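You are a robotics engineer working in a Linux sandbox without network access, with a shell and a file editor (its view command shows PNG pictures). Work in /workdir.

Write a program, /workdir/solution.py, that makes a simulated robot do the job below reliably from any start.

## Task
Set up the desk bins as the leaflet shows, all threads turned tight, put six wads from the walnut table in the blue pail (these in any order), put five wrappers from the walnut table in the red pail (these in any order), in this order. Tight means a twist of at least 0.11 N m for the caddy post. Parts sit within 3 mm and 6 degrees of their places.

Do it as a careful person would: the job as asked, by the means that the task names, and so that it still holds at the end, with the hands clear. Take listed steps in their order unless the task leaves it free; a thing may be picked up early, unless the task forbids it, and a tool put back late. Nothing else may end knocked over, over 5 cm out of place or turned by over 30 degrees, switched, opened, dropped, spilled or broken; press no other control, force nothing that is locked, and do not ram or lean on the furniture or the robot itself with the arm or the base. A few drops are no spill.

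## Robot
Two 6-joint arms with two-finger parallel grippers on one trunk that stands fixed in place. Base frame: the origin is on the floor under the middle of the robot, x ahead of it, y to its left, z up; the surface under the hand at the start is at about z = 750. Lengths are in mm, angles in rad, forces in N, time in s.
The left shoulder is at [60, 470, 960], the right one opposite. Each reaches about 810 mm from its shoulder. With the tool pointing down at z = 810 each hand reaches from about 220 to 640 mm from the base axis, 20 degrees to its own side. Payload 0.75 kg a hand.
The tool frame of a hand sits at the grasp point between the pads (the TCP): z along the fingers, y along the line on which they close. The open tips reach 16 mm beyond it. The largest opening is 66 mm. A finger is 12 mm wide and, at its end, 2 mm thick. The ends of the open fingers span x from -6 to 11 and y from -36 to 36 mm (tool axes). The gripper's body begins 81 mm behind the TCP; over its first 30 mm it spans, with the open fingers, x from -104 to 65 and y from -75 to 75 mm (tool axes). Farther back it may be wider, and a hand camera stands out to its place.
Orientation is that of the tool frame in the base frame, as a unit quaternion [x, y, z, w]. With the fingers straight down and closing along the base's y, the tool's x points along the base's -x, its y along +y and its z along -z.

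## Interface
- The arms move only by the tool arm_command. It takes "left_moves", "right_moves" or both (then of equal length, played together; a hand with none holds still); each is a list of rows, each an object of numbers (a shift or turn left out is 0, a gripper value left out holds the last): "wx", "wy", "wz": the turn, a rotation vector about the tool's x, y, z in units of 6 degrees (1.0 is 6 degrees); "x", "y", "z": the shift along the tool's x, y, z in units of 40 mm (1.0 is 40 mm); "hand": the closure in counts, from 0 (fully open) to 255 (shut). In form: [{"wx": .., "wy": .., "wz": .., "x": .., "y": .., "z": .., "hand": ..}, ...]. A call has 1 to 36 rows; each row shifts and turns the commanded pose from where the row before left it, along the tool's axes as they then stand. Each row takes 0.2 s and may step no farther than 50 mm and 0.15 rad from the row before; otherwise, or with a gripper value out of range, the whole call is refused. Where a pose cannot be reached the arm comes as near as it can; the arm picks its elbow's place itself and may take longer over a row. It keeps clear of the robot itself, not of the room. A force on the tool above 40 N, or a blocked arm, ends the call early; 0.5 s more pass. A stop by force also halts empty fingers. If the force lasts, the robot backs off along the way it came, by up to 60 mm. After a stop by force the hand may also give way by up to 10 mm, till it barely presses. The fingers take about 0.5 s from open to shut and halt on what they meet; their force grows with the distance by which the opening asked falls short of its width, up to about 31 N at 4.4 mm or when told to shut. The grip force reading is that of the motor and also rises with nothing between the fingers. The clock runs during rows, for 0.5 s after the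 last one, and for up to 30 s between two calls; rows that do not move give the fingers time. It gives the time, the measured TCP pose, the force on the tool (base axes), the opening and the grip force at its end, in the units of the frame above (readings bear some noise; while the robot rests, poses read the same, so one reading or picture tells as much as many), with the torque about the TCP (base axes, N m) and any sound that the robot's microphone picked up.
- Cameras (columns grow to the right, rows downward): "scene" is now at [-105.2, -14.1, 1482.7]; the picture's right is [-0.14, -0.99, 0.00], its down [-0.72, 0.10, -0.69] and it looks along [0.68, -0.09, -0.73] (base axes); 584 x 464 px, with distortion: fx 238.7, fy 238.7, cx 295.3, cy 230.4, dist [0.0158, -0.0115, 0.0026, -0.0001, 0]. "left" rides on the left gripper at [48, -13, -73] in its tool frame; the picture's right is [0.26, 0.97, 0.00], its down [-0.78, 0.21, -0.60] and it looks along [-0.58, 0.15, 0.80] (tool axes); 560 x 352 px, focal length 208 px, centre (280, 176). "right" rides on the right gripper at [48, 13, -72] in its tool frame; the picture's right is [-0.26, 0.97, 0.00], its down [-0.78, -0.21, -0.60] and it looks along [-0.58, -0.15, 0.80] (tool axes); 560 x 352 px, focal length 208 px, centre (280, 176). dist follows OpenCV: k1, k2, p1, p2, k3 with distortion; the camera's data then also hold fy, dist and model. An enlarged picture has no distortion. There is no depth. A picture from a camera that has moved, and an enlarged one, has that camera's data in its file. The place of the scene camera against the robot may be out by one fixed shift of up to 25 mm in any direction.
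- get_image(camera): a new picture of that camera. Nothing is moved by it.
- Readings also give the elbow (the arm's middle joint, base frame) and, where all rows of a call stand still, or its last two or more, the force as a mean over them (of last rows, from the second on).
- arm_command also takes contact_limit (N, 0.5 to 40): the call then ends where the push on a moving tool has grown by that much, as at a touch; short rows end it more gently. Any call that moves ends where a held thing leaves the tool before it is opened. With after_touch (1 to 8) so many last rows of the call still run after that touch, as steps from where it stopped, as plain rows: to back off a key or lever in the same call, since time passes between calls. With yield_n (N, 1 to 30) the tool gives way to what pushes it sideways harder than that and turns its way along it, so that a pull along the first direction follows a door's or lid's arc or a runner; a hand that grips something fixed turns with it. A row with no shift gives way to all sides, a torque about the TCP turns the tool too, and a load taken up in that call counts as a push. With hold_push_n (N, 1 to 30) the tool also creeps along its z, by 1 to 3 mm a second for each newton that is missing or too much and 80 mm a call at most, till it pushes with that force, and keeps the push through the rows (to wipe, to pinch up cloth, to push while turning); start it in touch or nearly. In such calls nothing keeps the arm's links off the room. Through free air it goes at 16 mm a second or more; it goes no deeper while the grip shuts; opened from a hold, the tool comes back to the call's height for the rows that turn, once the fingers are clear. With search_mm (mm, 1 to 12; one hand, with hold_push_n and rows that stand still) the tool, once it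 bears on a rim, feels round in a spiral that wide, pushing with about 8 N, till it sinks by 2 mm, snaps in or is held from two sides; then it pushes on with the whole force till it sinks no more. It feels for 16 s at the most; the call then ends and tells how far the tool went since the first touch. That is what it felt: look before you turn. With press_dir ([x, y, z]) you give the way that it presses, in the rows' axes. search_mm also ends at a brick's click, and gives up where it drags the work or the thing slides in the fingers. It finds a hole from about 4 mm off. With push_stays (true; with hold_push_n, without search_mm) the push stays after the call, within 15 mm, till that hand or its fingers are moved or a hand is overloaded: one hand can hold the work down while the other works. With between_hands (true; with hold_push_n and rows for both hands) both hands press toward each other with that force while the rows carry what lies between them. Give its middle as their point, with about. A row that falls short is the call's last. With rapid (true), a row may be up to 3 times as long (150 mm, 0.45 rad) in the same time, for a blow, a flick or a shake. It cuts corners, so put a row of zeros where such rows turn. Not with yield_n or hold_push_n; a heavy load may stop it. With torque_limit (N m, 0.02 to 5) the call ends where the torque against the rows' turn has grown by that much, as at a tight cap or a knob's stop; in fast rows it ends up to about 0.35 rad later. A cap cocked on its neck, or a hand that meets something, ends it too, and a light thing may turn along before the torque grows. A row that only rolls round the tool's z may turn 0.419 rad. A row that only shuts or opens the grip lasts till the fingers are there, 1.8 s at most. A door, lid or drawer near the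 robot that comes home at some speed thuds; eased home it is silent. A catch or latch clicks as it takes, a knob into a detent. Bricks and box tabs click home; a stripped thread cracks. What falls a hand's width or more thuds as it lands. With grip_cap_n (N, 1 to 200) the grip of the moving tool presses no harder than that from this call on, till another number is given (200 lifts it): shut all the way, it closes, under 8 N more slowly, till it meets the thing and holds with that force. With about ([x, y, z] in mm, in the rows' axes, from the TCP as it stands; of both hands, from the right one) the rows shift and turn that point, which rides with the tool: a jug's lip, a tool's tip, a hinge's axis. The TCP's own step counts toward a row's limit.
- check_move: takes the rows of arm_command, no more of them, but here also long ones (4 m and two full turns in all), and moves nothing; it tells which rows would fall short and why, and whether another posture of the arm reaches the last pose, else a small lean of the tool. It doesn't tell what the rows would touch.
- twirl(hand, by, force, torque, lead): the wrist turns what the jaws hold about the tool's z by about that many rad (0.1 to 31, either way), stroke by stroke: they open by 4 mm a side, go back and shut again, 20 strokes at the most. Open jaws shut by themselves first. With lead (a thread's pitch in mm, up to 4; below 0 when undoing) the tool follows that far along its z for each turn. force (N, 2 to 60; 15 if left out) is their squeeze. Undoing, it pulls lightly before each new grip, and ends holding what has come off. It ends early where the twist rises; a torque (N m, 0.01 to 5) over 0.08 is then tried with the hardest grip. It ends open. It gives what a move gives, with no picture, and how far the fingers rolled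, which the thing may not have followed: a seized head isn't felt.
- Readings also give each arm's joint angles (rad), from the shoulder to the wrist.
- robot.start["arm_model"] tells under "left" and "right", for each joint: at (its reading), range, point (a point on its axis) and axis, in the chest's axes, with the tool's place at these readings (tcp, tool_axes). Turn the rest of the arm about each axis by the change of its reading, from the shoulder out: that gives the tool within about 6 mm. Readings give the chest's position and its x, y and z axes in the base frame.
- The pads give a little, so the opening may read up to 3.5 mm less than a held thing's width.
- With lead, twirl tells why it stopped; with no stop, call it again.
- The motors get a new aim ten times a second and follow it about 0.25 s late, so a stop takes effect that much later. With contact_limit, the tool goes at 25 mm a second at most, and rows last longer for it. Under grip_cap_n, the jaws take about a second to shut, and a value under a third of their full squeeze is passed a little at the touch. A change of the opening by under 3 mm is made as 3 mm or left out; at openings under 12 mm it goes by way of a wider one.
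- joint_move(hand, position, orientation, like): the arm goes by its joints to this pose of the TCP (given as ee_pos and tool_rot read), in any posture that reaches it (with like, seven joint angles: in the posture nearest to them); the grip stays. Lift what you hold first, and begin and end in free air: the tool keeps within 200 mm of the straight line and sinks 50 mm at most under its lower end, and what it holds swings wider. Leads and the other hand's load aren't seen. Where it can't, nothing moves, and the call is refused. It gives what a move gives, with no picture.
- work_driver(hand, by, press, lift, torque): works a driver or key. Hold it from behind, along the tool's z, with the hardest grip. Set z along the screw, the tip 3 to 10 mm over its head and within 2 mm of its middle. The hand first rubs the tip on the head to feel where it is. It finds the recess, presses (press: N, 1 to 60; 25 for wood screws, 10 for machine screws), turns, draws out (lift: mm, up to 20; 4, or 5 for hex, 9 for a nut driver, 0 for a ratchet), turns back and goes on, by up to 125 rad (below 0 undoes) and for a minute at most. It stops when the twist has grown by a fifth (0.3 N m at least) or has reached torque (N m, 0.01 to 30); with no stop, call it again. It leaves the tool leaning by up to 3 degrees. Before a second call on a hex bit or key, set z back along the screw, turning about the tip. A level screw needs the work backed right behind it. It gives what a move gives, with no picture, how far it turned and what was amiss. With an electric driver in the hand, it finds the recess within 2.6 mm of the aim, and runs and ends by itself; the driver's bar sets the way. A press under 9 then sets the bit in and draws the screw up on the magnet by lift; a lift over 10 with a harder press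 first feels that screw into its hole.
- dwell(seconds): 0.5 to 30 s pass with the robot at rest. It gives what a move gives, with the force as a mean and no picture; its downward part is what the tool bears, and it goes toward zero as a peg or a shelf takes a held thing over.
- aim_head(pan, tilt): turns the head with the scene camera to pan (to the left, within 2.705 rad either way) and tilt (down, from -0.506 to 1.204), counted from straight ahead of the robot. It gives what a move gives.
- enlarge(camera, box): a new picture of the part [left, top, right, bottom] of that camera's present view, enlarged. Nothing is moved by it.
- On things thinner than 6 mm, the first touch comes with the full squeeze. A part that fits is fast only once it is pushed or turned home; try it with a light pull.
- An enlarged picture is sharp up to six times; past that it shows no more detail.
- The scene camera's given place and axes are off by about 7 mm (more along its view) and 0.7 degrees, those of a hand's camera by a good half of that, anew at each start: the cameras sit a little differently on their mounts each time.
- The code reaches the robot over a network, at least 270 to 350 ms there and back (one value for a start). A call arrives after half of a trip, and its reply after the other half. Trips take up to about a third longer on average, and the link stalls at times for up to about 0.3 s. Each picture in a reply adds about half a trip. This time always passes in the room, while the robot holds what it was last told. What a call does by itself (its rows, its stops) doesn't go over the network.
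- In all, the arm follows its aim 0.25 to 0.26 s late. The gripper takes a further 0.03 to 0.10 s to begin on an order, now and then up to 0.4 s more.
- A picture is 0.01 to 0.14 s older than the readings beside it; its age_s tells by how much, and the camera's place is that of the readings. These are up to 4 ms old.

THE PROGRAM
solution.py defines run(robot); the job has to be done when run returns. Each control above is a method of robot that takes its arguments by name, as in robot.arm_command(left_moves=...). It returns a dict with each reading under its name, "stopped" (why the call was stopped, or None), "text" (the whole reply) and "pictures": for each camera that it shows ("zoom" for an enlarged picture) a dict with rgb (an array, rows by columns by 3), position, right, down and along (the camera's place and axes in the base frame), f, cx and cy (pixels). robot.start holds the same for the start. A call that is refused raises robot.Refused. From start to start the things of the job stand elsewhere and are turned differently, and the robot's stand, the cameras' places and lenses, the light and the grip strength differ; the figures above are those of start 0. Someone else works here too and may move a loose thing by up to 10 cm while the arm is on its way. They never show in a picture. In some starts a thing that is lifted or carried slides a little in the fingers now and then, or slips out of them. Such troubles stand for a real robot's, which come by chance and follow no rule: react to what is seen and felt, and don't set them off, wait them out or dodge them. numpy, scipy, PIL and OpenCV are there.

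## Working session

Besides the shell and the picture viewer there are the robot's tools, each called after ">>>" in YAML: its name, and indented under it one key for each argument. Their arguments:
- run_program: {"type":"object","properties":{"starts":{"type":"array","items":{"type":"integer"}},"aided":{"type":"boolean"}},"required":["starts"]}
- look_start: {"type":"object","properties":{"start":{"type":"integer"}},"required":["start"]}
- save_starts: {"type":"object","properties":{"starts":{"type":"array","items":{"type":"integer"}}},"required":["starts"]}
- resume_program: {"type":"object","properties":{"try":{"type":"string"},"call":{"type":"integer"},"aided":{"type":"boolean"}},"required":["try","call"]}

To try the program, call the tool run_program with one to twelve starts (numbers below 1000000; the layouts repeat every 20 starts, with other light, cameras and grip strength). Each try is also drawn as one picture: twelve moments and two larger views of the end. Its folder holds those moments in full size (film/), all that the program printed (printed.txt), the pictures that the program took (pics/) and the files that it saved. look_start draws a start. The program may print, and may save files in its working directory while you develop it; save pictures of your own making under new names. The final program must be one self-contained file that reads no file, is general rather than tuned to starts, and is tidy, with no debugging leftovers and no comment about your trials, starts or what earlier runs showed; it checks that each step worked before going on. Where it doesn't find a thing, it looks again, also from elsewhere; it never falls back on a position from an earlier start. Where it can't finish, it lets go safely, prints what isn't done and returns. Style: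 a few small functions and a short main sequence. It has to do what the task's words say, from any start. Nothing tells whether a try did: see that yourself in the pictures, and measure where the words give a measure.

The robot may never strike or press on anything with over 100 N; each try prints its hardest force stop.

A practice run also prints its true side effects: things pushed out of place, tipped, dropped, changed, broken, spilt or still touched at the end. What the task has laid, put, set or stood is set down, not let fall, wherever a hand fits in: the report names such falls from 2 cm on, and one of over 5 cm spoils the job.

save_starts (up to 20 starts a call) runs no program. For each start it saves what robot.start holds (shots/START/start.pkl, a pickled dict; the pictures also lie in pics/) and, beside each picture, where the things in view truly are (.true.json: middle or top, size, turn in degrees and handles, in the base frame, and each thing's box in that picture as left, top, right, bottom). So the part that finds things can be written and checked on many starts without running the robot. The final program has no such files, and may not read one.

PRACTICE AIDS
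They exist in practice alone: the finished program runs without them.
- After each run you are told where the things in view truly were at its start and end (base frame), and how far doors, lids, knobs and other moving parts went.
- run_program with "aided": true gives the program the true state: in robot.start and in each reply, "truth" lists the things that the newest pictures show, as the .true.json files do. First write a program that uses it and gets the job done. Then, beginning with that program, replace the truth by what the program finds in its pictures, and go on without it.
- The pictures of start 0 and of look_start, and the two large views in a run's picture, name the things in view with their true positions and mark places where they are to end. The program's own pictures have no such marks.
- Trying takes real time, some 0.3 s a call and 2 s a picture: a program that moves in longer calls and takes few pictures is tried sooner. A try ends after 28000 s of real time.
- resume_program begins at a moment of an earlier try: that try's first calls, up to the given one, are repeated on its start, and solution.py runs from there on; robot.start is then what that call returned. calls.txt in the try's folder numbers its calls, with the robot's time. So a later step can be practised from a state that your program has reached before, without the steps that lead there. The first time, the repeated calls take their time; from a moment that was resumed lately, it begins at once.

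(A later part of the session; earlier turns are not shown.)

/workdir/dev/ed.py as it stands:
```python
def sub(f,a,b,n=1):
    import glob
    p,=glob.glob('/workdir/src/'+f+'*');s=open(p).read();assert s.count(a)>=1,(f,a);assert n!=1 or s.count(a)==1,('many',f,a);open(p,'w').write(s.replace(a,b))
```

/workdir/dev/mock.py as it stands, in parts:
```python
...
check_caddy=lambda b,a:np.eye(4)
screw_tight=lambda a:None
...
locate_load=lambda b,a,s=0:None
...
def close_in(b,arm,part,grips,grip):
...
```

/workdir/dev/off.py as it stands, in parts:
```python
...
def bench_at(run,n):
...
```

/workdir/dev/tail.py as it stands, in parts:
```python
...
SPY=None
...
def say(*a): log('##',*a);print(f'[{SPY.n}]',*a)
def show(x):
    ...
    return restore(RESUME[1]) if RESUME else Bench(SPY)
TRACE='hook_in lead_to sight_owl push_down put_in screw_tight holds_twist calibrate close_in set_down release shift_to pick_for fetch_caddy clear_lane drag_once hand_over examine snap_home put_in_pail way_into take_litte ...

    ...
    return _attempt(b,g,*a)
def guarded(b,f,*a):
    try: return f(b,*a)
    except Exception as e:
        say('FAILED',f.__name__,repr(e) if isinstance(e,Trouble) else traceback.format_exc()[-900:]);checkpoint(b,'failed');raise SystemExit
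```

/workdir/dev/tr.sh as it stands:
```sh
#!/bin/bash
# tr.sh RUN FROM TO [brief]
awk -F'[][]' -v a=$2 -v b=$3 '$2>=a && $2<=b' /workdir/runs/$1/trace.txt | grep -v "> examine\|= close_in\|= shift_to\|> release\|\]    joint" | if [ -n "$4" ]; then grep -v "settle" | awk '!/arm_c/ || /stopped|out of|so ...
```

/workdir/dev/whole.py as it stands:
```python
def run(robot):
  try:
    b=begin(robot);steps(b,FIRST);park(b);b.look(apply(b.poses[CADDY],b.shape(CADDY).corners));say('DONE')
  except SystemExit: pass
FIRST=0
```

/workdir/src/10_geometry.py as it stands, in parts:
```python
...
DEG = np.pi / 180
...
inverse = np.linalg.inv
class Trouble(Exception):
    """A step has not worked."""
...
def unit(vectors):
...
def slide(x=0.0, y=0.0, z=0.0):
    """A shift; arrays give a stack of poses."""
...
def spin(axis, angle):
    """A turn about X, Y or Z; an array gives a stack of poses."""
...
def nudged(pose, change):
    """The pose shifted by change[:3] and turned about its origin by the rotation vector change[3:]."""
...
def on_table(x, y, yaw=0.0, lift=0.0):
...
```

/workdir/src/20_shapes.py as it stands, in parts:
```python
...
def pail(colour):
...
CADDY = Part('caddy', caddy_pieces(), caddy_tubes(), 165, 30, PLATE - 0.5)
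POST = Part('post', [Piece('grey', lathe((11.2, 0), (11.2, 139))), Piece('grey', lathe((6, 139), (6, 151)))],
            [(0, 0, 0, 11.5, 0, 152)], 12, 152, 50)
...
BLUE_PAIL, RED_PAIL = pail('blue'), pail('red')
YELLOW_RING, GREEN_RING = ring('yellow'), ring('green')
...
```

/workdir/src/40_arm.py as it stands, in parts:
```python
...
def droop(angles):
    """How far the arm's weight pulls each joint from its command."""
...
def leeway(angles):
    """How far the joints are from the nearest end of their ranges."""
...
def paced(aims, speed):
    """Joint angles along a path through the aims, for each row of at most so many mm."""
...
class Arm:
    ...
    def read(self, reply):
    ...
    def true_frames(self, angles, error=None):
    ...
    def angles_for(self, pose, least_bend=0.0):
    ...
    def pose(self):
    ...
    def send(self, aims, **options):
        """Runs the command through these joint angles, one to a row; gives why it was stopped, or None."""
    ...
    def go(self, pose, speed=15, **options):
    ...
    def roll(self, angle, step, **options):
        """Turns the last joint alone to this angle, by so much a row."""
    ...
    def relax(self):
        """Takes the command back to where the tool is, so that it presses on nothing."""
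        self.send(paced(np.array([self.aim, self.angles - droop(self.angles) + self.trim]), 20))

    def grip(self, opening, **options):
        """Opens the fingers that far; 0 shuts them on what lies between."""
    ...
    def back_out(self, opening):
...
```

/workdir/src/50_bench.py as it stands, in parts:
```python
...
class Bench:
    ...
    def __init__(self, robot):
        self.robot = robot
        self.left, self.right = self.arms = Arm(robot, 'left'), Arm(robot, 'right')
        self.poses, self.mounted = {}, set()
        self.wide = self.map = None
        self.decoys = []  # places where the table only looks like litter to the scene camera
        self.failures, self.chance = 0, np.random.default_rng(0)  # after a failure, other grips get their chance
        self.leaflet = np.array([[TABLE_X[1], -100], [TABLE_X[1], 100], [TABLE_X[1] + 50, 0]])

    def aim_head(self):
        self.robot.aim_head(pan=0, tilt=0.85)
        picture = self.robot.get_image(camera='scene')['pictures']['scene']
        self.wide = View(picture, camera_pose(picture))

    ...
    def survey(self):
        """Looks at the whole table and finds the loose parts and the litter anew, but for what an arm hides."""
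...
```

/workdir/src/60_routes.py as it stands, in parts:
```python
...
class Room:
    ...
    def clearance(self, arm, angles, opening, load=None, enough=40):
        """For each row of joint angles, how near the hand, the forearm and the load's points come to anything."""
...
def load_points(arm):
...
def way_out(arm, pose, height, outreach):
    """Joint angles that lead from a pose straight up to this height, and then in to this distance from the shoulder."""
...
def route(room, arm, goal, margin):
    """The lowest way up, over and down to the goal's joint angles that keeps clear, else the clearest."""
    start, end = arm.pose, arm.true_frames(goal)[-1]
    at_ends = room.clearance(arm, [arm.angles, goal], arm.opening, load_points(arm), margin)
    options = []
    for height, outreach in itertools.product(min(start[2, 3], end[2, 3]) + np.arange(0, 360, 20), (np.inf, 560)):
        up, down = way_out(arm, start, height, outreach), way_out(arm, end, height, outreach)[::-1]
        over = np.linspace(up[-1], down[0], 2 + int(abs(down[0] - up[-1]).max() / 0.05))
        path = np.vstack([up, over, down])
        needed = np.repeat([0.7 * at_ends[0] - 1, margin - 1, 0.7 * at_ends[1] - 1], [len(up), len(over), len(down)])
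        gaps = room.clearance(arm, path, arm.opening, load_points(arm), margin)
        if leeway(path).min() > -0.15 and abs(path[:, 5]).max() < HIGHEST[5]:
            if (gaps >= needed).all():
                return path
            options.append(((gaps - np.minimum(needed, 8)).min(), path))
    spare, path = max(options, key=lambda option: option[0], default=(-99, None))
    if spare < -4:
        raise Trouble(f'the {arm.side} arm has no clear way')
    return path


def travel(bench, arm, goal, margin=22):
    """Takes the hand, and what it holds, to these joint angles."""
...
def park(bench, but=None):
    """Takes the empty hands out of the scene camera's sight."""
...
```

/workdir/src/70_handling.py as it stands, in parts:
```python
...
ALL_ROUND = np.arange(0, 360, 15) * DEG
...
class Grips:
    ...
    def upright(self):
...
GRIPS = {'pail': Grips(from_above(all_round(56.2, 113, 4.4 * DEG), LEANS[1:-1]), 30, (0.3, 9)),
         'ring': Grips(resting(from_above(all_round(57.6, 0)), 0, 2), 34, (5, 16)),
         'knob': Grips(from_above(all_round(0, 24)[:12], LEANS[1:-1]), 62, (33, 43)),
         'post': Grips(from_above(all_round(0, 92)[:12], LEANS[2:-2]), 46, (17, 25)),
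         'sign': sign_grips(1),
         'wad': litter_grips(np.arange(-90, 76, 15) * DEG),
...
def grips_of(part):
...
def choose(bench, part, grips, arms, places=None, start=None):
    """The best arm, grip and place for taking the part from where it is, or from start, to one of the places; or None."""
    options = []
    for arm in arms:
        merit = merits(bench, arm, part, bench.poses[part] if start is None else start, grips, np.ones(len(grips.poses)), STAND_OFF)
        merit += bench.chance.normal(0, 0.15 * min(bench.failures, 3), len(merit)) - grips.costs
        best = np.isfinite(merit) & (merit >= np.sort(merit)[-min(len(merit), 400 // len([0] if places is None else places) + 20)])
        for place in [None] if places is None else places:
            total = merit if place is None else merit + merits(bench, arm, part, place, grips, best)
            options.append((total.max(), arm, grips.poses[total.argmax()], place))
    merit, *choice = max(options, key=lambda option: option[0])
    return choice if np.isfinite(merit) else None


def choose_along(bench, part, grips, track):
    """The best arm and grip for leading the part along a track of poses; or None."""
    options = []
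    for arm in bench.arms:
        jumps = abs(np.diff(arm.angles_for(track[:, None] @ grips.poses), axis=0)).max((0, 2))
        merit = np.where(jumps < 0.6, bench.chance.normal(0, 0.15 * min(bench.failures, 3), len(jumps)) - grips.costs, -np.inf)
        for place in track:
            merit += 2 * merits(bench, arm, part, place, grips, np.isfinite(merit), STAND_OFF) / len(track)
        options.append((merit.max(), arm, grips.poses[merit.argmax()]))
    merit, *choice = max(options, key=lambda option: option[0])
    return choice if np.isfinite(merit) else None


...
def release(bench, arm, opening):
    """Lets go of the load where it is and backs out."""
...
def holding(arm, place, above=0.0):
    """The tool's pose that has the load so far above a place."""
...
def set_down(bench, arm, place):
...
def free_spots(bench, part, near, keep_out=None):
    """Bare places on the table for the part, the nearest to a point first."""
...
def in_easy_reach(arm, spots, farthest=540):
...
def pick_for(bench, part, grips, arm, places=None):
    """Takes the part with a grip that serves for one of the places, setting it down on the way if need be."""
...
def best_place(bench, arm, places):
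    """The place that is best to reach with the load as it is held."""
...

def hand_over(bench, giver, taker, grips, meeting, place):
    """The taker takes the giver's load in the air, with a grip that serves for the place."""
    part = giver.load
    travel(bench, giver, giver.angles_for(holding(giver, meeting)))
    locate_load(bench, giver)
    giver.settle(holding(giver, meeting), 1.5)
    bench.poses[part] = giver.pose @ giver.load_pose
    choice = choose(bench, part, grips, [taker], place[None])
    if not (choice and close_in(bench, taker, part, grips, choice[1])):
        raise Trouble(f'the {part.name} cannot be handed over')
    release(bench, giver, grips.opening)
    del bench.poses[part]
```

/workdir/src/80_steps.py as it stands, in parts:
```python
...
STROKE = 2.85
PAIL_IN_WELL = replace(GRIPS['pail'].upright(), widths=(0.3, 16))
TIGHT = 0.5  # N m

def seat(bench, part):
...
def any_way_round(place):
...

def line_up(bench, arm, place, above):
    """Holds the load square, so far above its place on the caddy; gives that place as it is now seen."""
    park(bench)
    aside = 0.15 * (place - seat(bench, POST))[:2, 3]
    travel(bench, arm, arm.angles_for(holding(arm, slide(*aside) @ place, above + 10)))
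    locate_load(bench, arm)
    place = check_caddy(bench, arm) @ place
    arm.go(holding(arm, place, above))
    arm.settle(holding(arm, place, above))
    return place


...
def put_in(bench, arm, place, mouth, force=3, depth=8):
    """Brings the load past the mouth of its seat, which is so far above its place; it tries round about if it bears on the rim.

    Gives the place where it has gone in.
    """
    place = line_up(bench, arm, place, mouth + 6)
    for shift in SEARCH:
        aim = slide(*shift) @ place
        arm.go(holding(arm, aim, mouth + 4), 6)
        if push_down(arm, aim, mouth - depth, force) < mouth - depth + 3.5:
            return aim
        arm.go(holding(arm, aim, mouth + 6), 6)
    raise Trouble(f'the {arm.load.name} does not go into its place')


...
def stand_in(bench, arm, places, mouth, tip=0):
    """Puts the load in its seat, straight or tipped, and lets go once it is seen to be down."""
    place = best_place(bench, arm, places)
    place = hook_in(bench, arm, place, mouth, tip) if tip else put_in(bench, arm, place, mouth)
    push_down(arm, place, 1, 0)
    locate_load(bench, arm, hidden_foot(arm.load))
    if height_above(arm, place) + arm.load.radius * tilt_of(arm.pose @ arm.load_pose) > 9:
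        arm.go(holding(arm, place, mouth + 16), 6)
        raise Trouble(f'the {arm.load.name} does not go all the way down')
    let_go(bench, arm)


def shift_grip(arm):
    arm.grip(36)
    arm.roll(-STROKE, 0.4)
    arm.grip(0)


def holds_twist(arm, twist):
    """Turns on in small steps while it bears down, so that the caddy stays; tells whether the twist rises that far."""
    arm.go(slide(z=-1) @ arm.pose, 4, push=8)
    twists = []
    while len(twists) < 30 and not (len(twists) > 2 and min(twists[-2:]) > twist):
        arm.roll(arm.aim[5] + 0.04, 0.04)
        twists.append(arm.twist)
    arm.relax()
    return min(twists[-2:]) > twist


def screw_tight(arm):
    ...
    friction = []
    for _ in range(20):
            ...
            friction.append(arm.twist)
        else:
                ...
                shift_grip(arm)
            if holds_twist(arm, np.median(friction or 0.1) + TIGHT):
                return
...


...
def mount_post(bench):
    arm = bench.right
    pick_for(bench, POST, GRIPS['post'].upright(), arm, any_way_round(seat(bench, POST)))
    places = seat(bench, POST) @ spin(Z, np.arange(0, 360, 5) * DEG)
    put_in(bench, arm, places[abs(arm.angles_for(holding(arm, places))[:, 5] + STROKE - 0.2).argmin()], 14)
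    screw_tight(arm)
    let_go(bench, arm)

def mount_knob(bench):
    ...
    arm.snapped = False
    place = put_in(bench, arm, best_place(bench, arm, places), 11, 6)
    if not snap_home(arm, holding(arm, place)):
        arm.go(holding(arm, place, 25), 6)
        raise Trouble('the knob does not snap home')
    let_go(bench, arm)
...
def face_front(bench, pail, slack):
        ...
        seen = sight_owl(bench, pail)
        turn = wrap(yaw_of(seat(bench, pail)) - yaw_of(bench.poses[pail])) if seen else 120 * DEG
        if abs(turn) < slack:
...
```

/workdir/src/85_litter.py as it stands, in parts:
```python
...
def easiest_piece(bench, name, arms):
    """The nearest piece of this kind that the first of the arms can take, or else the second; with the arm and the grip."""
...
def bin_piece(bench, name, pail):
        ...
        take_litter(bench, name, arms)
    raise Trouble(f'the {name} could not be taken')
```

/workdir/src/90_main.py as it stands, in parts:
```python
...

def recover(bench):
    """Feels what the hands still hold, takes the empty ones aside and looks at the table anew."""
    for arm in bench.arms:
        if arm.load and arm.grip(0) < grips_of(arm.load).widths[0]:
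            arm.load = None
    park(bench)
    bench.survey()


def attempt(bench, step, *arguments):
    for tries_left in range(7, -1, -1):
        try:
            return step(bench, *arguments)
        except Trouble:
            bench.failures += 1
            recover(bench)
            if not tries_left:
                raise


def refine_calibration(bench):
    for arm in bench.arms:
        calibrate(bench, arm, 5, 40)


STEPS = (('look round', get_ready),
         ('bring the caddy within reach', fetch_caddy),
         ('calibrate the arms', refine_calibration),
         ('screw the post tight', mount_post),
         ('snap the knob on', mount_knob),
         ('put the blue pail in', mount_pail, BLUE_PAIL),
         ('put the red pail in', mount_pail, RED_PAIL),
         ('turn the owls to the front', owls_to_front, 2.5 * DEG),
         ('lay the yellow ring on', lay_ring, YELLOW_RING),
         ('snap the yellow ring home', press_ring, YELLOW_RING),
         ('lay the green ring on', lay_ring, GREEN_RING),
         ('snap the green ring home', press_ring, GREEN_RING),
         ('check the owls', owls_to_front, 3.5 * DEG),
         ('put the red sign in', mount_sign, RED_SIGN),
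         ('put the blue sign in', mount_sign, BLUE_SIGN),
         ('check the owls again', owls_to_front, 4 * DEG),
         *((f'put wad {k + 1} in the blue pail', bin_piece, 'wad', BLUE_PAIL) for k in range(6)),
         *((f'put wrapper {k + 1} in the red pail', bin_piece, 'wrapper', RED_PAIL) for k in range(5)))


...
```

```bash
cd /workdir && cat dev/mksight.py | head -40; cat > /tmp/a.py <<'E'
exec(open('/workdir/dev/off.py').read())
b=bench_at('055_start37',725);arm=b.left
print(arm.angles,show(arm.pose),show(arm.pose@arm.load_pose))
place=best_place(b,arm,any_way_round(seat(b,YELLOW_RING)));print(show(place))
tip=-8*DEG
to_hand = unit(inverse(arm.load_pose)[:3, 3] * [1, 1, 0])
tipped = nudged(slide(z=arm.load.radius * abs(tip)), np.r_[0, 0, 0, tip * np.cross([0, 0, 1], to_hand)])
entry = slide(*-0.11 * arm.load.radius * to_hand) @ tipped
p=place@entry;aside = 0.15 * (p - seat(b, POST))[:2, 3]
goal=arm.angles_for(holding(arm, slide(*aside) @ p, 28));print(goal,leeway(goal))
room=b.room();print(room.clearance(arm,[arm.angles,goal],arm.opening,load_points(arm),22),room.clearance(arm,[arm.angles,goal],arm.opening,None,22))
print({k.name:show(v) for k,v in b.poses.items()})
E
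python3 /tmp/a.py
```

```text
exec(open('/workdir/dev/lib.py').read())
import json,os
exec(open('/workdir/dev/tail.py').read().replace("open('trace.txt','w')","open('/dev/null','w')"));fit=_fit
def pics(run):
    calls=[int(l.split()[0]) for l in open(f'runs/{run}/calls.txt') if 'enlarge' in l]
    P=sorted(glob.glob(f'runs/{run}/pics/*_zoom.png'),key=lambda f:int(os.path.basename(f).split('_')[0]))
    out={}
    for c,f in zip(calls[len(calls)-len(P):],P):
        j=json.load(open(f[:-4]+'.json'));j['rgb']=cv2.imread(f)[:,:,::-1].copy();out[c]=j
    return out
if __name__=='__main__':
  D=[]
  for run,st in (('023_start0',198),('023_start4',322),('023_start2',50),('015_start0',49),('013_start4',None),('012_start7',None)):
    fs=glob.glob(f'runs/{run}/state*.pkl')
    if not fs: continue
    d=Up(open(f'runs/{run}/state{st}.pkl' if st else fs[0],'rb')).load();P=pics(run)
    for x in d['arms']:
        x.pop('wide');x.pop('robot');L=[]
        for ang,seen,true in x['sightings']:
            cam=x['shoulder']@joint_frames(ang)[-1]@x['given_mount']
            c=min(P,key=lambda c:np.linalg.norm(np.array(P[c]['position'])-cam[:3,3]));L.append((c,P[c]))
        D.append((run,x,L))
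  pickle.dump(D,open('dev/sight023.pkl','wb'));print([(r,x['side'],len(L)) for r,x,L in D])
[-0.74  0.36  1.71 -0.07  1.31  2.05] <[294.26 240.73 911.47] y24.1 t13.6> <[317.27 188.39 894.3 ] y-112.8 t0.2>
<[321.3  191.25 866.  ] y-112.1 t0.0>
[-0.75  0.42  1.58 -0.01  1.5   1.99] 0.5954911041200694
[3.05 9.27] [15.67 22.  ]
{'rack': '<[ 485.28 -304.47  750.  ] y-100.7 t0.0>', 'caddy': '<[318.4  110.09 750.  ] y-82.1 t0.0>', 'blue pail': '<[321.3  191.25 758.  ] y-82.1 t0.0>', 'wrapper': '<[671.92 131.68 750.  ] y70.9 t0.0>', 'wad': '<[ 498.01 -170.37  750.  ] y178.9 t0.0>', 'red pail': '<[343.24  32.76 758.  ] y-82.1 t0.0>', 'post': '<[332.27 112.01 766.  ] y-82.1 t0.0>', 'knob': '<[332.27 112.01 906.  ] y-82.1 t0.0>', 'green ring': '<[ 627.54 -251.07  750.  ] y-0.0 t0.0>', 'red sign': '<[ 450.89 -297.94  758.  ] y-100.7 t0.0>', 'blue sign': '<[ 483.8  -304.02  758.  ] y-100.8 t0.0>'}
```

```bash
cd /workdir && cat >> /tmp/a.py <<'E'
try: print(route(room,arm,goal,22).shape)
except Trouble as e: print(e)
start,end=arm.pose,arm.true_frames(goal)[-1]
for h in (0,20,40,80):
    up,down=way_out(arm,start,start[2,3]+h,np.inf),way_out(arm,end,start[2,3]+h,np.inf)[::-1]
    path=np.vstack([up,down]);print(h,room.clearance(arm,path,arm.opening,load_points(arm),22),leeway(path).min())
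E
python3 /tmp/a.py | tail -5; grep -n "725\]" runs/055_start37/trace.txt | head
```

```text
the left arm has no clear way
0 [3.05 3.05 3.05 3.05 9.27 9.27 9.27 9.27] 0.5954911041200692
20 [ 3.05  2.8  -1.6  -1.6  -1.6   9.23  9.23  9.23  9.27] 0.5847204256133123
40 [ 3.05  0.68 -3.2  -3.23 -3.23 -3.23  3.23  3.23  3.23  4.38  9.27] 0.5236148967292229
80 [ 3.05 -1.6  -3.2   2.49 18.49 22.   22.   22.   18.82 18.82 18.82  5.36  3.23  4.05  9.27] 0.39933116352151354
929:[725]   fit caddy <[318.4 110.1 750. ] y-82.1 t0.0> d [ 0.7 -1.2  0.   0.   0.  -0.1] share 0.80
930:[725] > pick_for yellow ring . left a(12, 4, 4)
931:[725] > hook_in left <[321.3 191.3 866. ] y-112.1 t0.0> 12 -0.14
932:[725] > put_in left <[324.2 184.9 874.8] y-112.4 t8.0> 12 2 6
933:[725] ! put_in the left arm has no clear way
934:[725] ! hook_in the left arm has no clear way
935:[725] ## trouble lay_ring yellow ring : the left arm has no clear way
936:[725] checkpoint trouble 725
937:[725] > recover
```

```bash
cd /workdir && dev/tr.sh 055_start37 455 565 | grep -v "n=11\|> push_down" | sed 's/arm_c //; s/ T=.* t=[0-9.]*//' | cut -c1-150 | awk '/STEP snap/{f=1} f' | head -130
```

```text
(no output)
```

```bash
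cd /workdir && dev/tr.sh 055_start37 486 565 | grep -v "n=11\|> push_down" | sed 's/arm_c //; s/ T=[-0-9.]* t=[0-9.]*//' | cut -c1-130 | head -130
```

```text
[486] l n=6 p=[313.6 98.3 939.2] F=[-1.6 2.2 -0.6] w=34.6
[487] l n=2 p=[316.5 103.4 935.8] F=[ 2.3 -4.6 0.1] w=34.6
[488] l n=6 p=[318.1 102. 934.1] F=[-1.1 0.7 16. ] w=34.6
[489] l n=3 p=[318.1 102.3 934.1] F=[-0.4 1.5 19. ] w=34.6
[489] = push_down left <[321.7 103.9 906. ] y-107.6 t0.0> 3 6 -> 11.88 0.0s
[490] l n=5 p=[316.3 104.1 938.6] F=[-2.4 3.8 -0.9] w=34.6
[491] l n=2 p=[311.3 98.3 937.6] F=[-0.8 2. 0.3] w=34.6
[492] l n=5 p=[311.6 96.6 934.1] F=[-1.6 1.5 16. ] w=34.6
[493] l n=3 p=[311.6 96.6 934.1] F=[-1.7 0.2 20.7] w=34.6
[493] = push_down left <[316.7 98.9 906. ] y-107.6 t0.0> 3 6 -> 11.90 0.0s
[494] l n=6 p=[310.7 99.3 937.1] F=[-2. 2.2 -1.2] w=34.6
[495] l n=2 p=[315.7 99.6 937.4] F=[-2.6 3.5 -0.3] w=34.6
[496] l n=5 p=[316.9 98.1 933.8] F=[-1.6 1.7 16.2] w=34.6
[497] l n=3 p=[316.9 98.2 933.9] F=[-2.8 4. 21. ] w=34.6
[497] = push_down left <[321.7 98.9 906. ] y-107.6 t0.0> 3 6 -> 11.66 0.0s
[498] l n=5 p=[315.4 99.6 938.5] F=[-2.6 3.1 -0.8] w=34.6
[499] l n=3 p=[311.5 104.7 936.1] F=[ 2. -4.5 -0.3] w=34.6
[500] l n=6 p=[311.2 101.6 934.7] F=[-1.3 0.1 17.7] w=34.6
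[501] l n=3 p=[311.2 101.5 934.6] F=[-1.2 1.2 22.4] w=34.6
[501] = push_down left <[316.7 103.9 906. ] y-107.6 t0.0> 3 6 -> 12.41 0.0s
[502] l n=5 p=[310.5 103.6 937.6] F=[-2.7 4. -0.9] w=34.6
[502] ! put_in the knob does not go into its place
[502] ## trouble mount_knob : the knob does not go into its place
[502] checkpoint trouble 502
[502] > recover
[503] l n=1 p=[310.6 103.5 937.7] F=[-1.7 2.7 -1. ] w=34.6
[507] fit caddy <[312.1 105. 750. ] y-80.0 t0.0> d [ 6.6 6.6 0. 0. 0. -2.4] share 0.92
[507] > pick_for knob . left a(12, 4, 4)
[507] > put_in left <[325.9 107.5 906. ] y-110.0 t0.0> 11 6
[508] l n=3 p=[318. 107.4 948. ] F=[ 1.1 -0.4 1. ] w=34.6
[509] fit knob <[323.8 107.1 931.8] y-109.9 t0.7> d [ 0.7 -0.1 0.2 0.3 0.2 -0. ] share 0.95
[511] fit caddy <[312. 104.9 750. ] y-80.1 t0.0> d [-0.2 -0.1 0. -0. 0. -0.1] share 0.87
[512] l n=1 p=[318.4 106.6 940.6] F=[-0.7 -0.6 1.6] w=34.6
[514] settle [-2.1 -0.6 1.7 0.1 0.2 -0.4] -> [ 0.7 -0.8 0.3 -0.1 -0.1 0.1] 2
[515] l n=2 p=[320.9 107.1 936.8] F=[ 1.1 -1.7 4.1] w=34.6
[516] l n=4 p=[320. 104.9 928.3] F=[-0.7 1.1 13. ] w=34.6
[517] l n=2 p=[320.1 105. 928.1] F=[-1. 0.7 15.5] w=34.6
[517] = push_down left <[325.7 107.3 906. ] y-110.1 t0.0> 3 6 -> 6.26 0.0s
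[517] = put_in left <[325.9 107.5 906. ] y-110.0 t0.0> 11 6 -> <[325.7 107.3 906. ] y-110.1 t0.0> 0.2s
[517] > snap_home left <[323.1 106.7 923.8] y-20.2 t1.0>
[518] l n=3 p=[320.3 105.1 927.8] F=[-1.5 1.2 26.8] w=34.6
[519] l n=2 p=[320.5 105.5 927.5] F=[ 0.3 -0.3 30. ] w=34.6
[520] l n=2 p=[320.4 105.6 927.3] F=[-1. 0.3 33.1] w=34.6
[521] l n=2 p=[320. 105.4 927. ] F=[0.1 0.6 2.9] w=34.6 stopped in row 2 (left hand): the force on the tool passed its limit at 40
[522] l n=1 p=[320. 105.3 927.1] F=[-0.5 2.3 -0.1] w=34.6
[522] = snap_home left <[323.1 106.7 923.8] y-20.2 t1.0> -> False 0.0s
[523] l n=5 p=[322. 108.8 944.3] F=[ 1.4 0.7 -2.1] w=34.6
[523] ## trouble mount_knob : the knob does not snap home
[523] checkpoint trouble 523
[523] > recover
[524] l n=1 p=[322.1 108.7 944.7] F=[ 1.1 -1.2 -2.3] w=34.6
[528] fit caddy <[315.9 108.8 750. ] y-81.3 t0.0> d [ 3.9 3.9 0. 0. 0. -1.2] share 0.93
[528] > pick_for knob . left a(12, 4, 4)
[528] > put_in left <[329.7 110.9 906. ] y-111.3 t0.0> 11 6
[529] l n=3 p=[323.3 111.6 946.7] F=[0.4 0. 0.1] w=34.6
[530] fit knob <[329.6 111.2 930.4] y-111.2 t0.7> d [ 1.1 -0.7 -0.4 0.4 0. 0. ] share 0.94
[532] fit caddy <[315.7 108.7 750. ] y-81.3 t0.0> d [-0.2 -0.1 0. -0. 0. -0. ] share 0.92
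[533] l n=1 p=[323.6 110.3 940.1] F=[ 1.1 -2.2 0.7] w=34.6
[533] settle [-0.7 -0.5 1.5 0. -0.1 0. ] -> [-0.7 -0.5 1.5 0. -0.1 0. ] 0
[534] l n=2 p=[323.8 110.7 936.6] F=[-0.5 1.7 5.2] w=34.6
[535] l n=4 p=[323.8 108.7 927.5] F=[-0.6 -1.2 12.6] w=34.6
[536] l n=2 p=[323.7 108.9 927.4] F=[ 0.2 -1.1 16.5] w=34.6
[536] = push_down left <[329.5 110.8 906. ] y-111.3 t0.0> 3 6 -> 5.83 0.0s
[536] = put_in left <[329.7 110.9 906. ] y-111.3 t0.0> 11 6 -> <[329.5 110.8 906. ] y-111.3 t0.0> 0.2s
[536] > snap_home left <[327. 110.3 923.6] y-21.4 t1.3>
[537] l n=3 p=[323.8 108.9 927.2] F=[-1.8 0.7 23.7] w=34.6
[538] l n=2 p=[323.9 108.9 927. ] F=[-0.1 -0.4 29.3] w=34.6
[539] l n=2 p=[323.8 109.1 926.6] F=[ 0.3 -1.4 37.7] w=34.6
[540] l n=2 p=[323.7 109.4 926.4] F=[-1.2 -0.4 38. ] w=34.6
[541] l n=2 p=[323.8 109.1 926. ] F=[-1.1 0.8 0.8] w=34.6 stopped in row 2 (left hand): the force on the tool passed its limit at 
[542] l n=1 p=[323.8 109.1 926.1] F=[-1.4 1.3 0.8] w=34.6
[542] = snap_home left <[327. 110.3 923.6] y-21.4 t1.3> -> False 0.0s
[543] l n=5 p=[325.7 112.6 944.2] F=[ 0.6 -0.9 -3.1] w=34.6
[543] ## trouble mount_knob : the knob does not snap home
[543] checkpoint trouble 543
[543] > recover
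[544] l n=1 p=[325.8 112.5 944.6] F=[ 0.3 -0.4 -3.4] w=34.6
[548] fit caddy <[317.8 111.6 750. ] y-82.0 t0.0> d [ 2.1 2.9 0. 0. 0. -0.6] share 0.94
[548] > pick_for knob . left a(12, 4, 4)
[548] > put_in left <[331.6 113.6 906. ] y-112.0 t0.0> 11 6
[549] fit knob <[332. 111.9 930. ] y-111.2 t0.6> d [ 1. -0.7 1. 0.3 -0.1 -0. ] share 0.95
[551] fit caddy <[317.5 111.6 750. ] y-82.1 t0.0> d [-0.2 -0. 0. -0. 0. -0.1] share 0.90
[552] l n=1 p=[326.4 115. 936.9] F=[ 2. -3.8 -1.5] w=34.6
[553] settle [ 0.1 1.4 -1.4 0.2 -0.3 -0.1] -> [-0.5 0.9 -0.8 0.3 -0.3 0.1] 1
[554] l n=2 p=[326.3 113.6 935.9] F=[-2.5 3.2 0.5] w=34.6
[555] l n=5 p=[325.9 111.8 926.8] F=[-1. -0.2 7.3] w=34.6
[556] l n=2 p=[325.9 111.9 926.7] F=[ 0. -1.6 9.1] w=34.6
[556] = push_down left <[331.4 113.5 906. ] y-112.1 t0.0> 3 6 -> 5.43 0.0s
[556] = put_in left <[331.6 113.6 906. ] y-112.0 t0.0> 11 6 -> <[331.4 113.5 906. ] y-112.1 t0.0> 0.2s
[556] > snap_home left <[329. 113.2 923.3] y-22.2 t1.7>
[557] l n=4 p=[325.8 112.3 926.2] F=[-2.2 0.9 21.5] w=34.6
[558] l n=2 p=[326. 112.2 926. ] F=[-3. 2.2 26.7] w=34.6
[559] l n=2 p=[326.1 112.2 925.8] F=[-1. 0.3 37.2] w=34.6
[560] l n=2 p=[326.3 112.5 925.5] F=[-2.9 0.1 37.2] w=34.6
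[561] l n=2 p=[326.8 114.8 919.7] F=[-1.2 0. 36.7] w=34.6 heard: snap
[562] l n=3 p=[327. 114.9 919. ] F=[ 1. -0.7 -0.4] w=34.3
[562] = snap_home left <[329. 113.2 923.3] y-22.2 t1.7> -> True 0.0s
[563] l n=1 p=[326.9 114.9 919.1] F=[-0.6 -1.4 -0.8] w=34.3
[564] l n=1 p=[326.9 114.9 919.1] F=[-0.2 0.3 -0.1] w=62.4
[565] l n=4 p=[327. 116.2 962.7] F=[-1.1 -1.6 -3.3] w=62.4
```

```bash
cd /workdir && cat > /tmp/e.py <<'E'
exec(open('dev/ed.py').read())
sub('80',"TIGHT = 0.5  # N m","TIGHT, AMPLY_TIGHT = 0.16, 0.24  # N m; both leave room for the error of the reading")
sub('80','''def holds_twist(arm, twist):
    """Turns on in small steps while it bears down, so that the caddy stays; tells whether the twist rises that far."""
    arm.go(slide(z=-1) @ arm.pose, 4, push=8)
    twists = []
    while len(twists) < 30 and not (len(twists) > 2 and min(twists[-2:]) > twist):
        arm.roll(arm.aim[5] + 0.04, 0.04)
        twists.append(arm.twist)
    arm.relax()
    return min(twists[-2:]) > twist
''','''def tighten(arm, friction):
    """Turns on in small steps while it bears down, so that the caddy stays; gives the highest twist that has lasted."""
    arm.go(slide(z=-1) @ arm.pose, 4, push=8)
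    twists, lasting = [0, 0, 0], 0
    while len(twists) < 23 and lasting < AMPLY_TIGHT:
        arm.roll(arm.aim[5] + 0.04, 0.04)
        twists.append(arm.twist - friction)
        lasting = max(lasting, np.mean(twists[-4:]))
    arm.relax()
    return lasting
''')
sub('80',"if holds_twist(arm, np.median(friction or 0.1) + TIGHT):","if tighten(arm, max(np.median(friction or 0.08), 0)) > TIGHT:")
sub('80','''    arm.roll(-STROKE, 0.4)
    arm.grip(0)
''','''    arm.roll(-STROKE, 0.4)
    if arm.grip(0) < GRIPS['post'].widths[0]:
        arm.load = None
        arm.back_out(66)
        raise Trouble('the fingers have lost the post')
''')
sub('80','''    arm = bench.right
    pick_for(bench, POST, GRIPS['post'].upright(), arm, any_way_round(seat(bench, POST)))
    places = seat(bench, POST) @ spin(Z, np.arange(0, 360, 5) * DEG)
    put_in(bench, arm, places[abs(arm.angles_for(holding(arm, places))[:, 5] + STROKE - 0.2).argmin()], 14)
    screw_tight(arm)
''','''    arm, grips = bench.right, GRIPS['post'].upright()
    if POST not in bench.mounted:
        pick_for(bench, POST, grips, arm, any_way_round(seat(bench, POST)))
        places = seat(bench, POST) @ spin(Z, np.arange(0, 360, 5) * DEG)
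        put_in(bench, arm, places[abs(arm.angles_for(holding(arm, places))[:, 5] + STROKE - 0.2).argmin()], 14)
        bench.mounted.add(POST)
    elif arm.load is not POST:
        choice = choose(bench, POST, grips, [arm])
        if not (choice and close_in(bench, arm, POST, grips, choice[1])):
            raise Trouble('the post cannot be taken again')
    screw_tight(arm)
''')
sub('40','''        """Takes the command back to where the tool is, so that it presses on nothing."""
        self.send(paced(np.array([self.aim, self.angles - droop(self.angles) + self.trim]), 20))''',
'''        """Takes the command back to where the tool is, so that it presses on nothing; the last joint keeps its aim."""
        self.send(paced(np.array([self.aim, np.r_[(self.angles - droop(self.angles) + self.trim)[:5], self.aim[5]]]), 20))''')
sub('80','''def line_up(bench, arm, place, above):
    """Holds the load square, so far above its place on the caddy; gives that place as it is now seen."""
    park(bench)
    aside = 0.15 * (place - seat(bench, POST))[:2, 3]
    travel(bench, arm, arm.angles_for(holding(arm, slide(*aside) @ place, above + 10)))
    locate_load(bench, arm)
    place = check_caddy(bench, arm) @ place
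''','''def clear_of_knob(bench, place):
    return slide(*0.15 * (place - seat(bench, POST))[:2, 3]) @ place


def lift_off(bench, arm, place, above):
    arm.go(holding(arm, place, above), 6)
    arm.go(holding(arm, clear_of_knob(bench, place), above + 10), 6)


def line_up(bench, arm, place, above):
    """Holds the load square, so far above its place on the caddy; gives that place as it is now seen."""
    park(bench)
    travel(bench, arm, arm.angles_for(holding(arm, clear_of_knob(bench, place), above + 10)))
    locate_load(bench, arm)
    place = slide(*bench.vary(0.5, 2)) @ check_caddy(bench, arm) @ place
''')
sub('80','''        arm.go(holding(arm, aim, mouth + 6), 6)
    raise''','''        arm.go(holding(arm, aim, mouth + 6), 6)
    lift_off(bench, arm, place, mouth + 6)
    raise''')
sub('80',"        arm.go(holding(arm, place, mouth + 16), 6)\n","        lift_off(bench, arm, place, mouth + 8)\n")
sub('80',"best_place(bench, arm, places), 11, 6)","best_place(bench, arm, places), 11, 4, 5.5)")
sub('80',"        arm.go(holding(arm, place, 25), 6)\n","        lift_off(bench, arm, place, 15)\n")
sub('80',"if seen else 120 * DEG","if seen else 90 * DEG")
sub('50',"np.random.default_rng(0)  # after a failure, other grips get their chance","np.random.default_rng(0)")
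sub('50','''    def aim_head(self):''','''    def vary(self, spread, count):
        """Random numbers that grow with the failures of the present step, so that no try repeats the last."""
        return self.chance.normal(0, spread * min(self.failures, 3), count)

    def aim_head(self):''')
sub('70',"bench.chance.normal(0, 0.15 * min(bench.failures, 3), len(merit))","bench.vary(0.15, len(merit))")
sub('70',"bench.chance.normal(0, 0.15 * min(bench.failures, 3), len(jumps))","bench.vary(0.15, len(jumps))")
sub('60','''    start, end = arm.pose, arm.true_frames(goal)[-1]
''','''    start, end = arm.pose, arm.true_frames(goal)[-1]
    if np.linalg.norm((start - end)[:3, 3]) < 25 and abs(goal - arm.angles).max() < 0.25:
        return [goal]
''')
sub('70','''def hand_over(''','''def put_aside(bench, arm):
    """Sets the load down on a free spot near by."""
    spots = free_spots(bench, arm.load, arm.pose[:2, 3])
    places = [place for spot in spots[in_easy_reach(arm, spots)][:120:15] for place in on_table(*spot, ALL_ROUND[::3])]
    if not places:
        raise Trouble(f'there is no room for the {arm.load.name}')
    set_down(bench, arm, best_place(bench, arm, places))


def hand_over(''')
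sub('85','''    raise Trouble(f'the {name} could not be taken')
''','''    raise Trouble(f'the {name} could not be taken')


def bin_strays(bench, name, pail):
    """Looks the table over for pieces of this kind that have not stayed in the pail."""
    for _ in range(4):
        if not (bench.left.load or bench.right.load):
            park(bench)
            bench.survey()
            if not easiest_piece(bench, name, bench.arms):
                return
        bin_piece(bench, name, pail)
    raise Trouble(f'a {name} is still on the table')
''')
s=open('src/90_main.py').read()
a,b=s.index('def recover'),s.index('def refine_cal')
s=s[:a]+'''def recover(bench):
    """Feels what the hands still hold, takes the empty ones aside and looks at the table anew.

    A part that has failed twice in the same grip is set down, to be taken afresh.
    """
    for arm in bench.arms:
        if arm.load and arm.grip(0) < grips_of(arm.load).widths[0]:
            arm.load = None
    park(bench)
    bench.survey()
    for arm in bench.arms:
        if arm.load and not arm.load.sunk and bench.failures % 3 == 2:
            put_aside(bench, arm)


def attempt(bench, step, *arguments):
    for bench.failures in range(TRIES):
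        try:
            if bench.failures:
                recover(bench)
            return step(bench, *arguments)
        except (Trouble, bench.robot.Refused) as trouble:
            last = trouble
    raise Trouble(last)


def withdraw(bench):
    """Sets down what the hands still hold and takes them clear."""
    for arm in bench.arms:
        with contextlib.suppress(Trouble, bench.robot.Refused):
            if arm.load is CADDY or arm.load in bench.mounted:
                release(bench, arm, grips_of(arm.load).opening)
            elif arm.load:
                put_aside(bench, arm)
    with contextlib.suppress(Trouble, bench.robot.Refused):
        park(bench)


'''+s[b:]
s=s.replace("def recover","TRIES = 12\n\n\ndef recover",1)
s=s.replace("""for k in range(6)),
""","""for k in range(6)),
         ('check for stray wads', bin_strays, 'wad', BLUE_PAIL),
""").replace("""for k in range(5)))""","""for k in range(5)),
         ('check for stray wrappers', bin_strays, 'wrapper', RED_PAIL))""")
s=s.replace("            break\n    park(bench)","            break\n    withdraw(bench)")
open('src/90_main.py','w').write(s)
t=open('dev/tail.py').read().replace('holds_twist','tighten put_aside')
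t=t.replace("def guarded(","""_recover=recover
def recover(b):
    try: return _recover(b)
    except Trouble as e:
        say('trouble in recover:',e);raise
def guarded(""").replace("        except Trouble as e:\n            say('trouble',f","        except (Trouble,SPY.Refused) as e:\n            say('trouble',f")
open('dev/tail.py','w').write(t)
E
python3 /tmp/e.py && python3 dev/build.py dev/whole.py && cat dev/m1.py | head -30; sed -n 1,200p dev/mock.py | head -80
```

```text
exec(open('/workdir/dev/mock.py').read())
for k in map(int,sys.argv[1:]): trial(k,fetch_caddy,*[lambda b,s=s:(s[1](b,*s[2:])) for s in STEPS[3:]])
exec(open('/workdir/dev/lib.py').read())
import traceback
LAY=pickle.load(open('/workdir/dev/layouts.pkl','rb'));START=pickle.load(open('/workdir/shots/0/start.pkl','rb'))
BY={p.name:p for p in (*LOOSE,CADDY,RACK)};EV=[]
def _send(s,aims,**k):
    s.aim=aims[-1];s.angles=s.aim+droop(s.aim)-s.trim;s.calls+=1
def _follow(s,path,speed=0,push=0,**k):
    path=np.reshape(path,(-1,6));assert abs(np.diff(np.vstack([s.angles,path]),axis=0)).max()<1.2 or len(path)<3,'jump';s.angles=path[-1];s.calls+=1
def _grip(s,o,**k):
    s.opening=o if o or not s.load else s.want;return s.opening

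Arm.calls=0;Arm.send=_send;Arm.follow=_follow;Arm.grip=_grip;Arm.settle=lambda s,p,*a,**k:s.go(p);Arm.rest_at=lambda s,a:None;Arm.relax=lambda s:None
examine=lambda b,a,p:True
check_caddy=lambda b,a:np.eye(4)
screw_tight=lambda a:None
snap_home=lambda a,t:True
def sight_owl(b,p): return True
face_front=lambda b,p,s:None
height_above=lambda a,p:0
_wi=way_into
def way_into(b,a,p,o):
    r=_wi(b,a,p,o);EV.append(f'>{r[1]}/{np.arccos(-r[0][2,2])/DEG:.0f}');return r
locate_load=lambda b,a,s=0:None
Bench.look=lambda *a:None
match=lambda v,s,g:g
_ci=close_in
def close_in(b,arm,part,grips,grip):
    arm.want=np.mean(grips.widths);EV.append(f"{arm.side[0]}:{part.name.split()[-1][:4]}{np.arccos(-grip[2,2])/DEG:.0f}");return _ci(b,arm,part,grips,grip)
class Map:
    def __init__(s,b):
        v=View(dict(rgb=np.zeros((800,1400,3),np.uint8),f=700,cx=700,cy=400),b.cam);s.cell=1.5
        s.points=np.stack(np.meshgrid(np.arange(*TABLE_X,1.5),np.arange(*TABLE_Y,1.5),[TABLE+12],indexing='ij'),-1)[:,:,0]
        for p,q in b.poses.items(): v.hidden|=v.silhouette(p,q)
        P=s.points;s.bare=(1-cv2.dilate(sample(v.hidden,v.project(P),1),disc(9)))&(P[...,1]>b.ys[0])&(P[...,1]<b.ys[1])&(depth_in(b.leaflet,P.reshape(-1,3)[:,:2]).reshape(P.shape[:2])<0)
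    bare_spots=TableMap.bare_spots
def _survey(s): s.place_caddy(s.poses[CADDY]);s.map=Map(s)
Bench.survey=_survey;Bench.find_caddy=lambda s,**k:None
def mock(k):
    L=LAY[k];b=Bench(type('R',(),dict(start=START)));b.cam,b.ys,b.leaflet=L['cam'],L['ys'],L['leaflet']
    b.poses={BY.get(n) or scrap(n):q for n,q in L['poses']}
    for a in b.arms: a.angles=a.home
    b.survey();return b
def trial(k,*steps):
    b=mock(k);EV.clear();t=time.time();r='ok'
    try:
        for f in steps: f(b)
    except Trouble as e: r='TROUBLE '+str(e)+' '+'/'.join(f.name for f in traceback.extract_tb(e.__traceback__)[1:])
    except Exception: print(traceback.format_exc()[-500:]);raise SystemExit
    print(k,r,f'{time.time()-t:.0f}s',*EV,flush=True);return b
```

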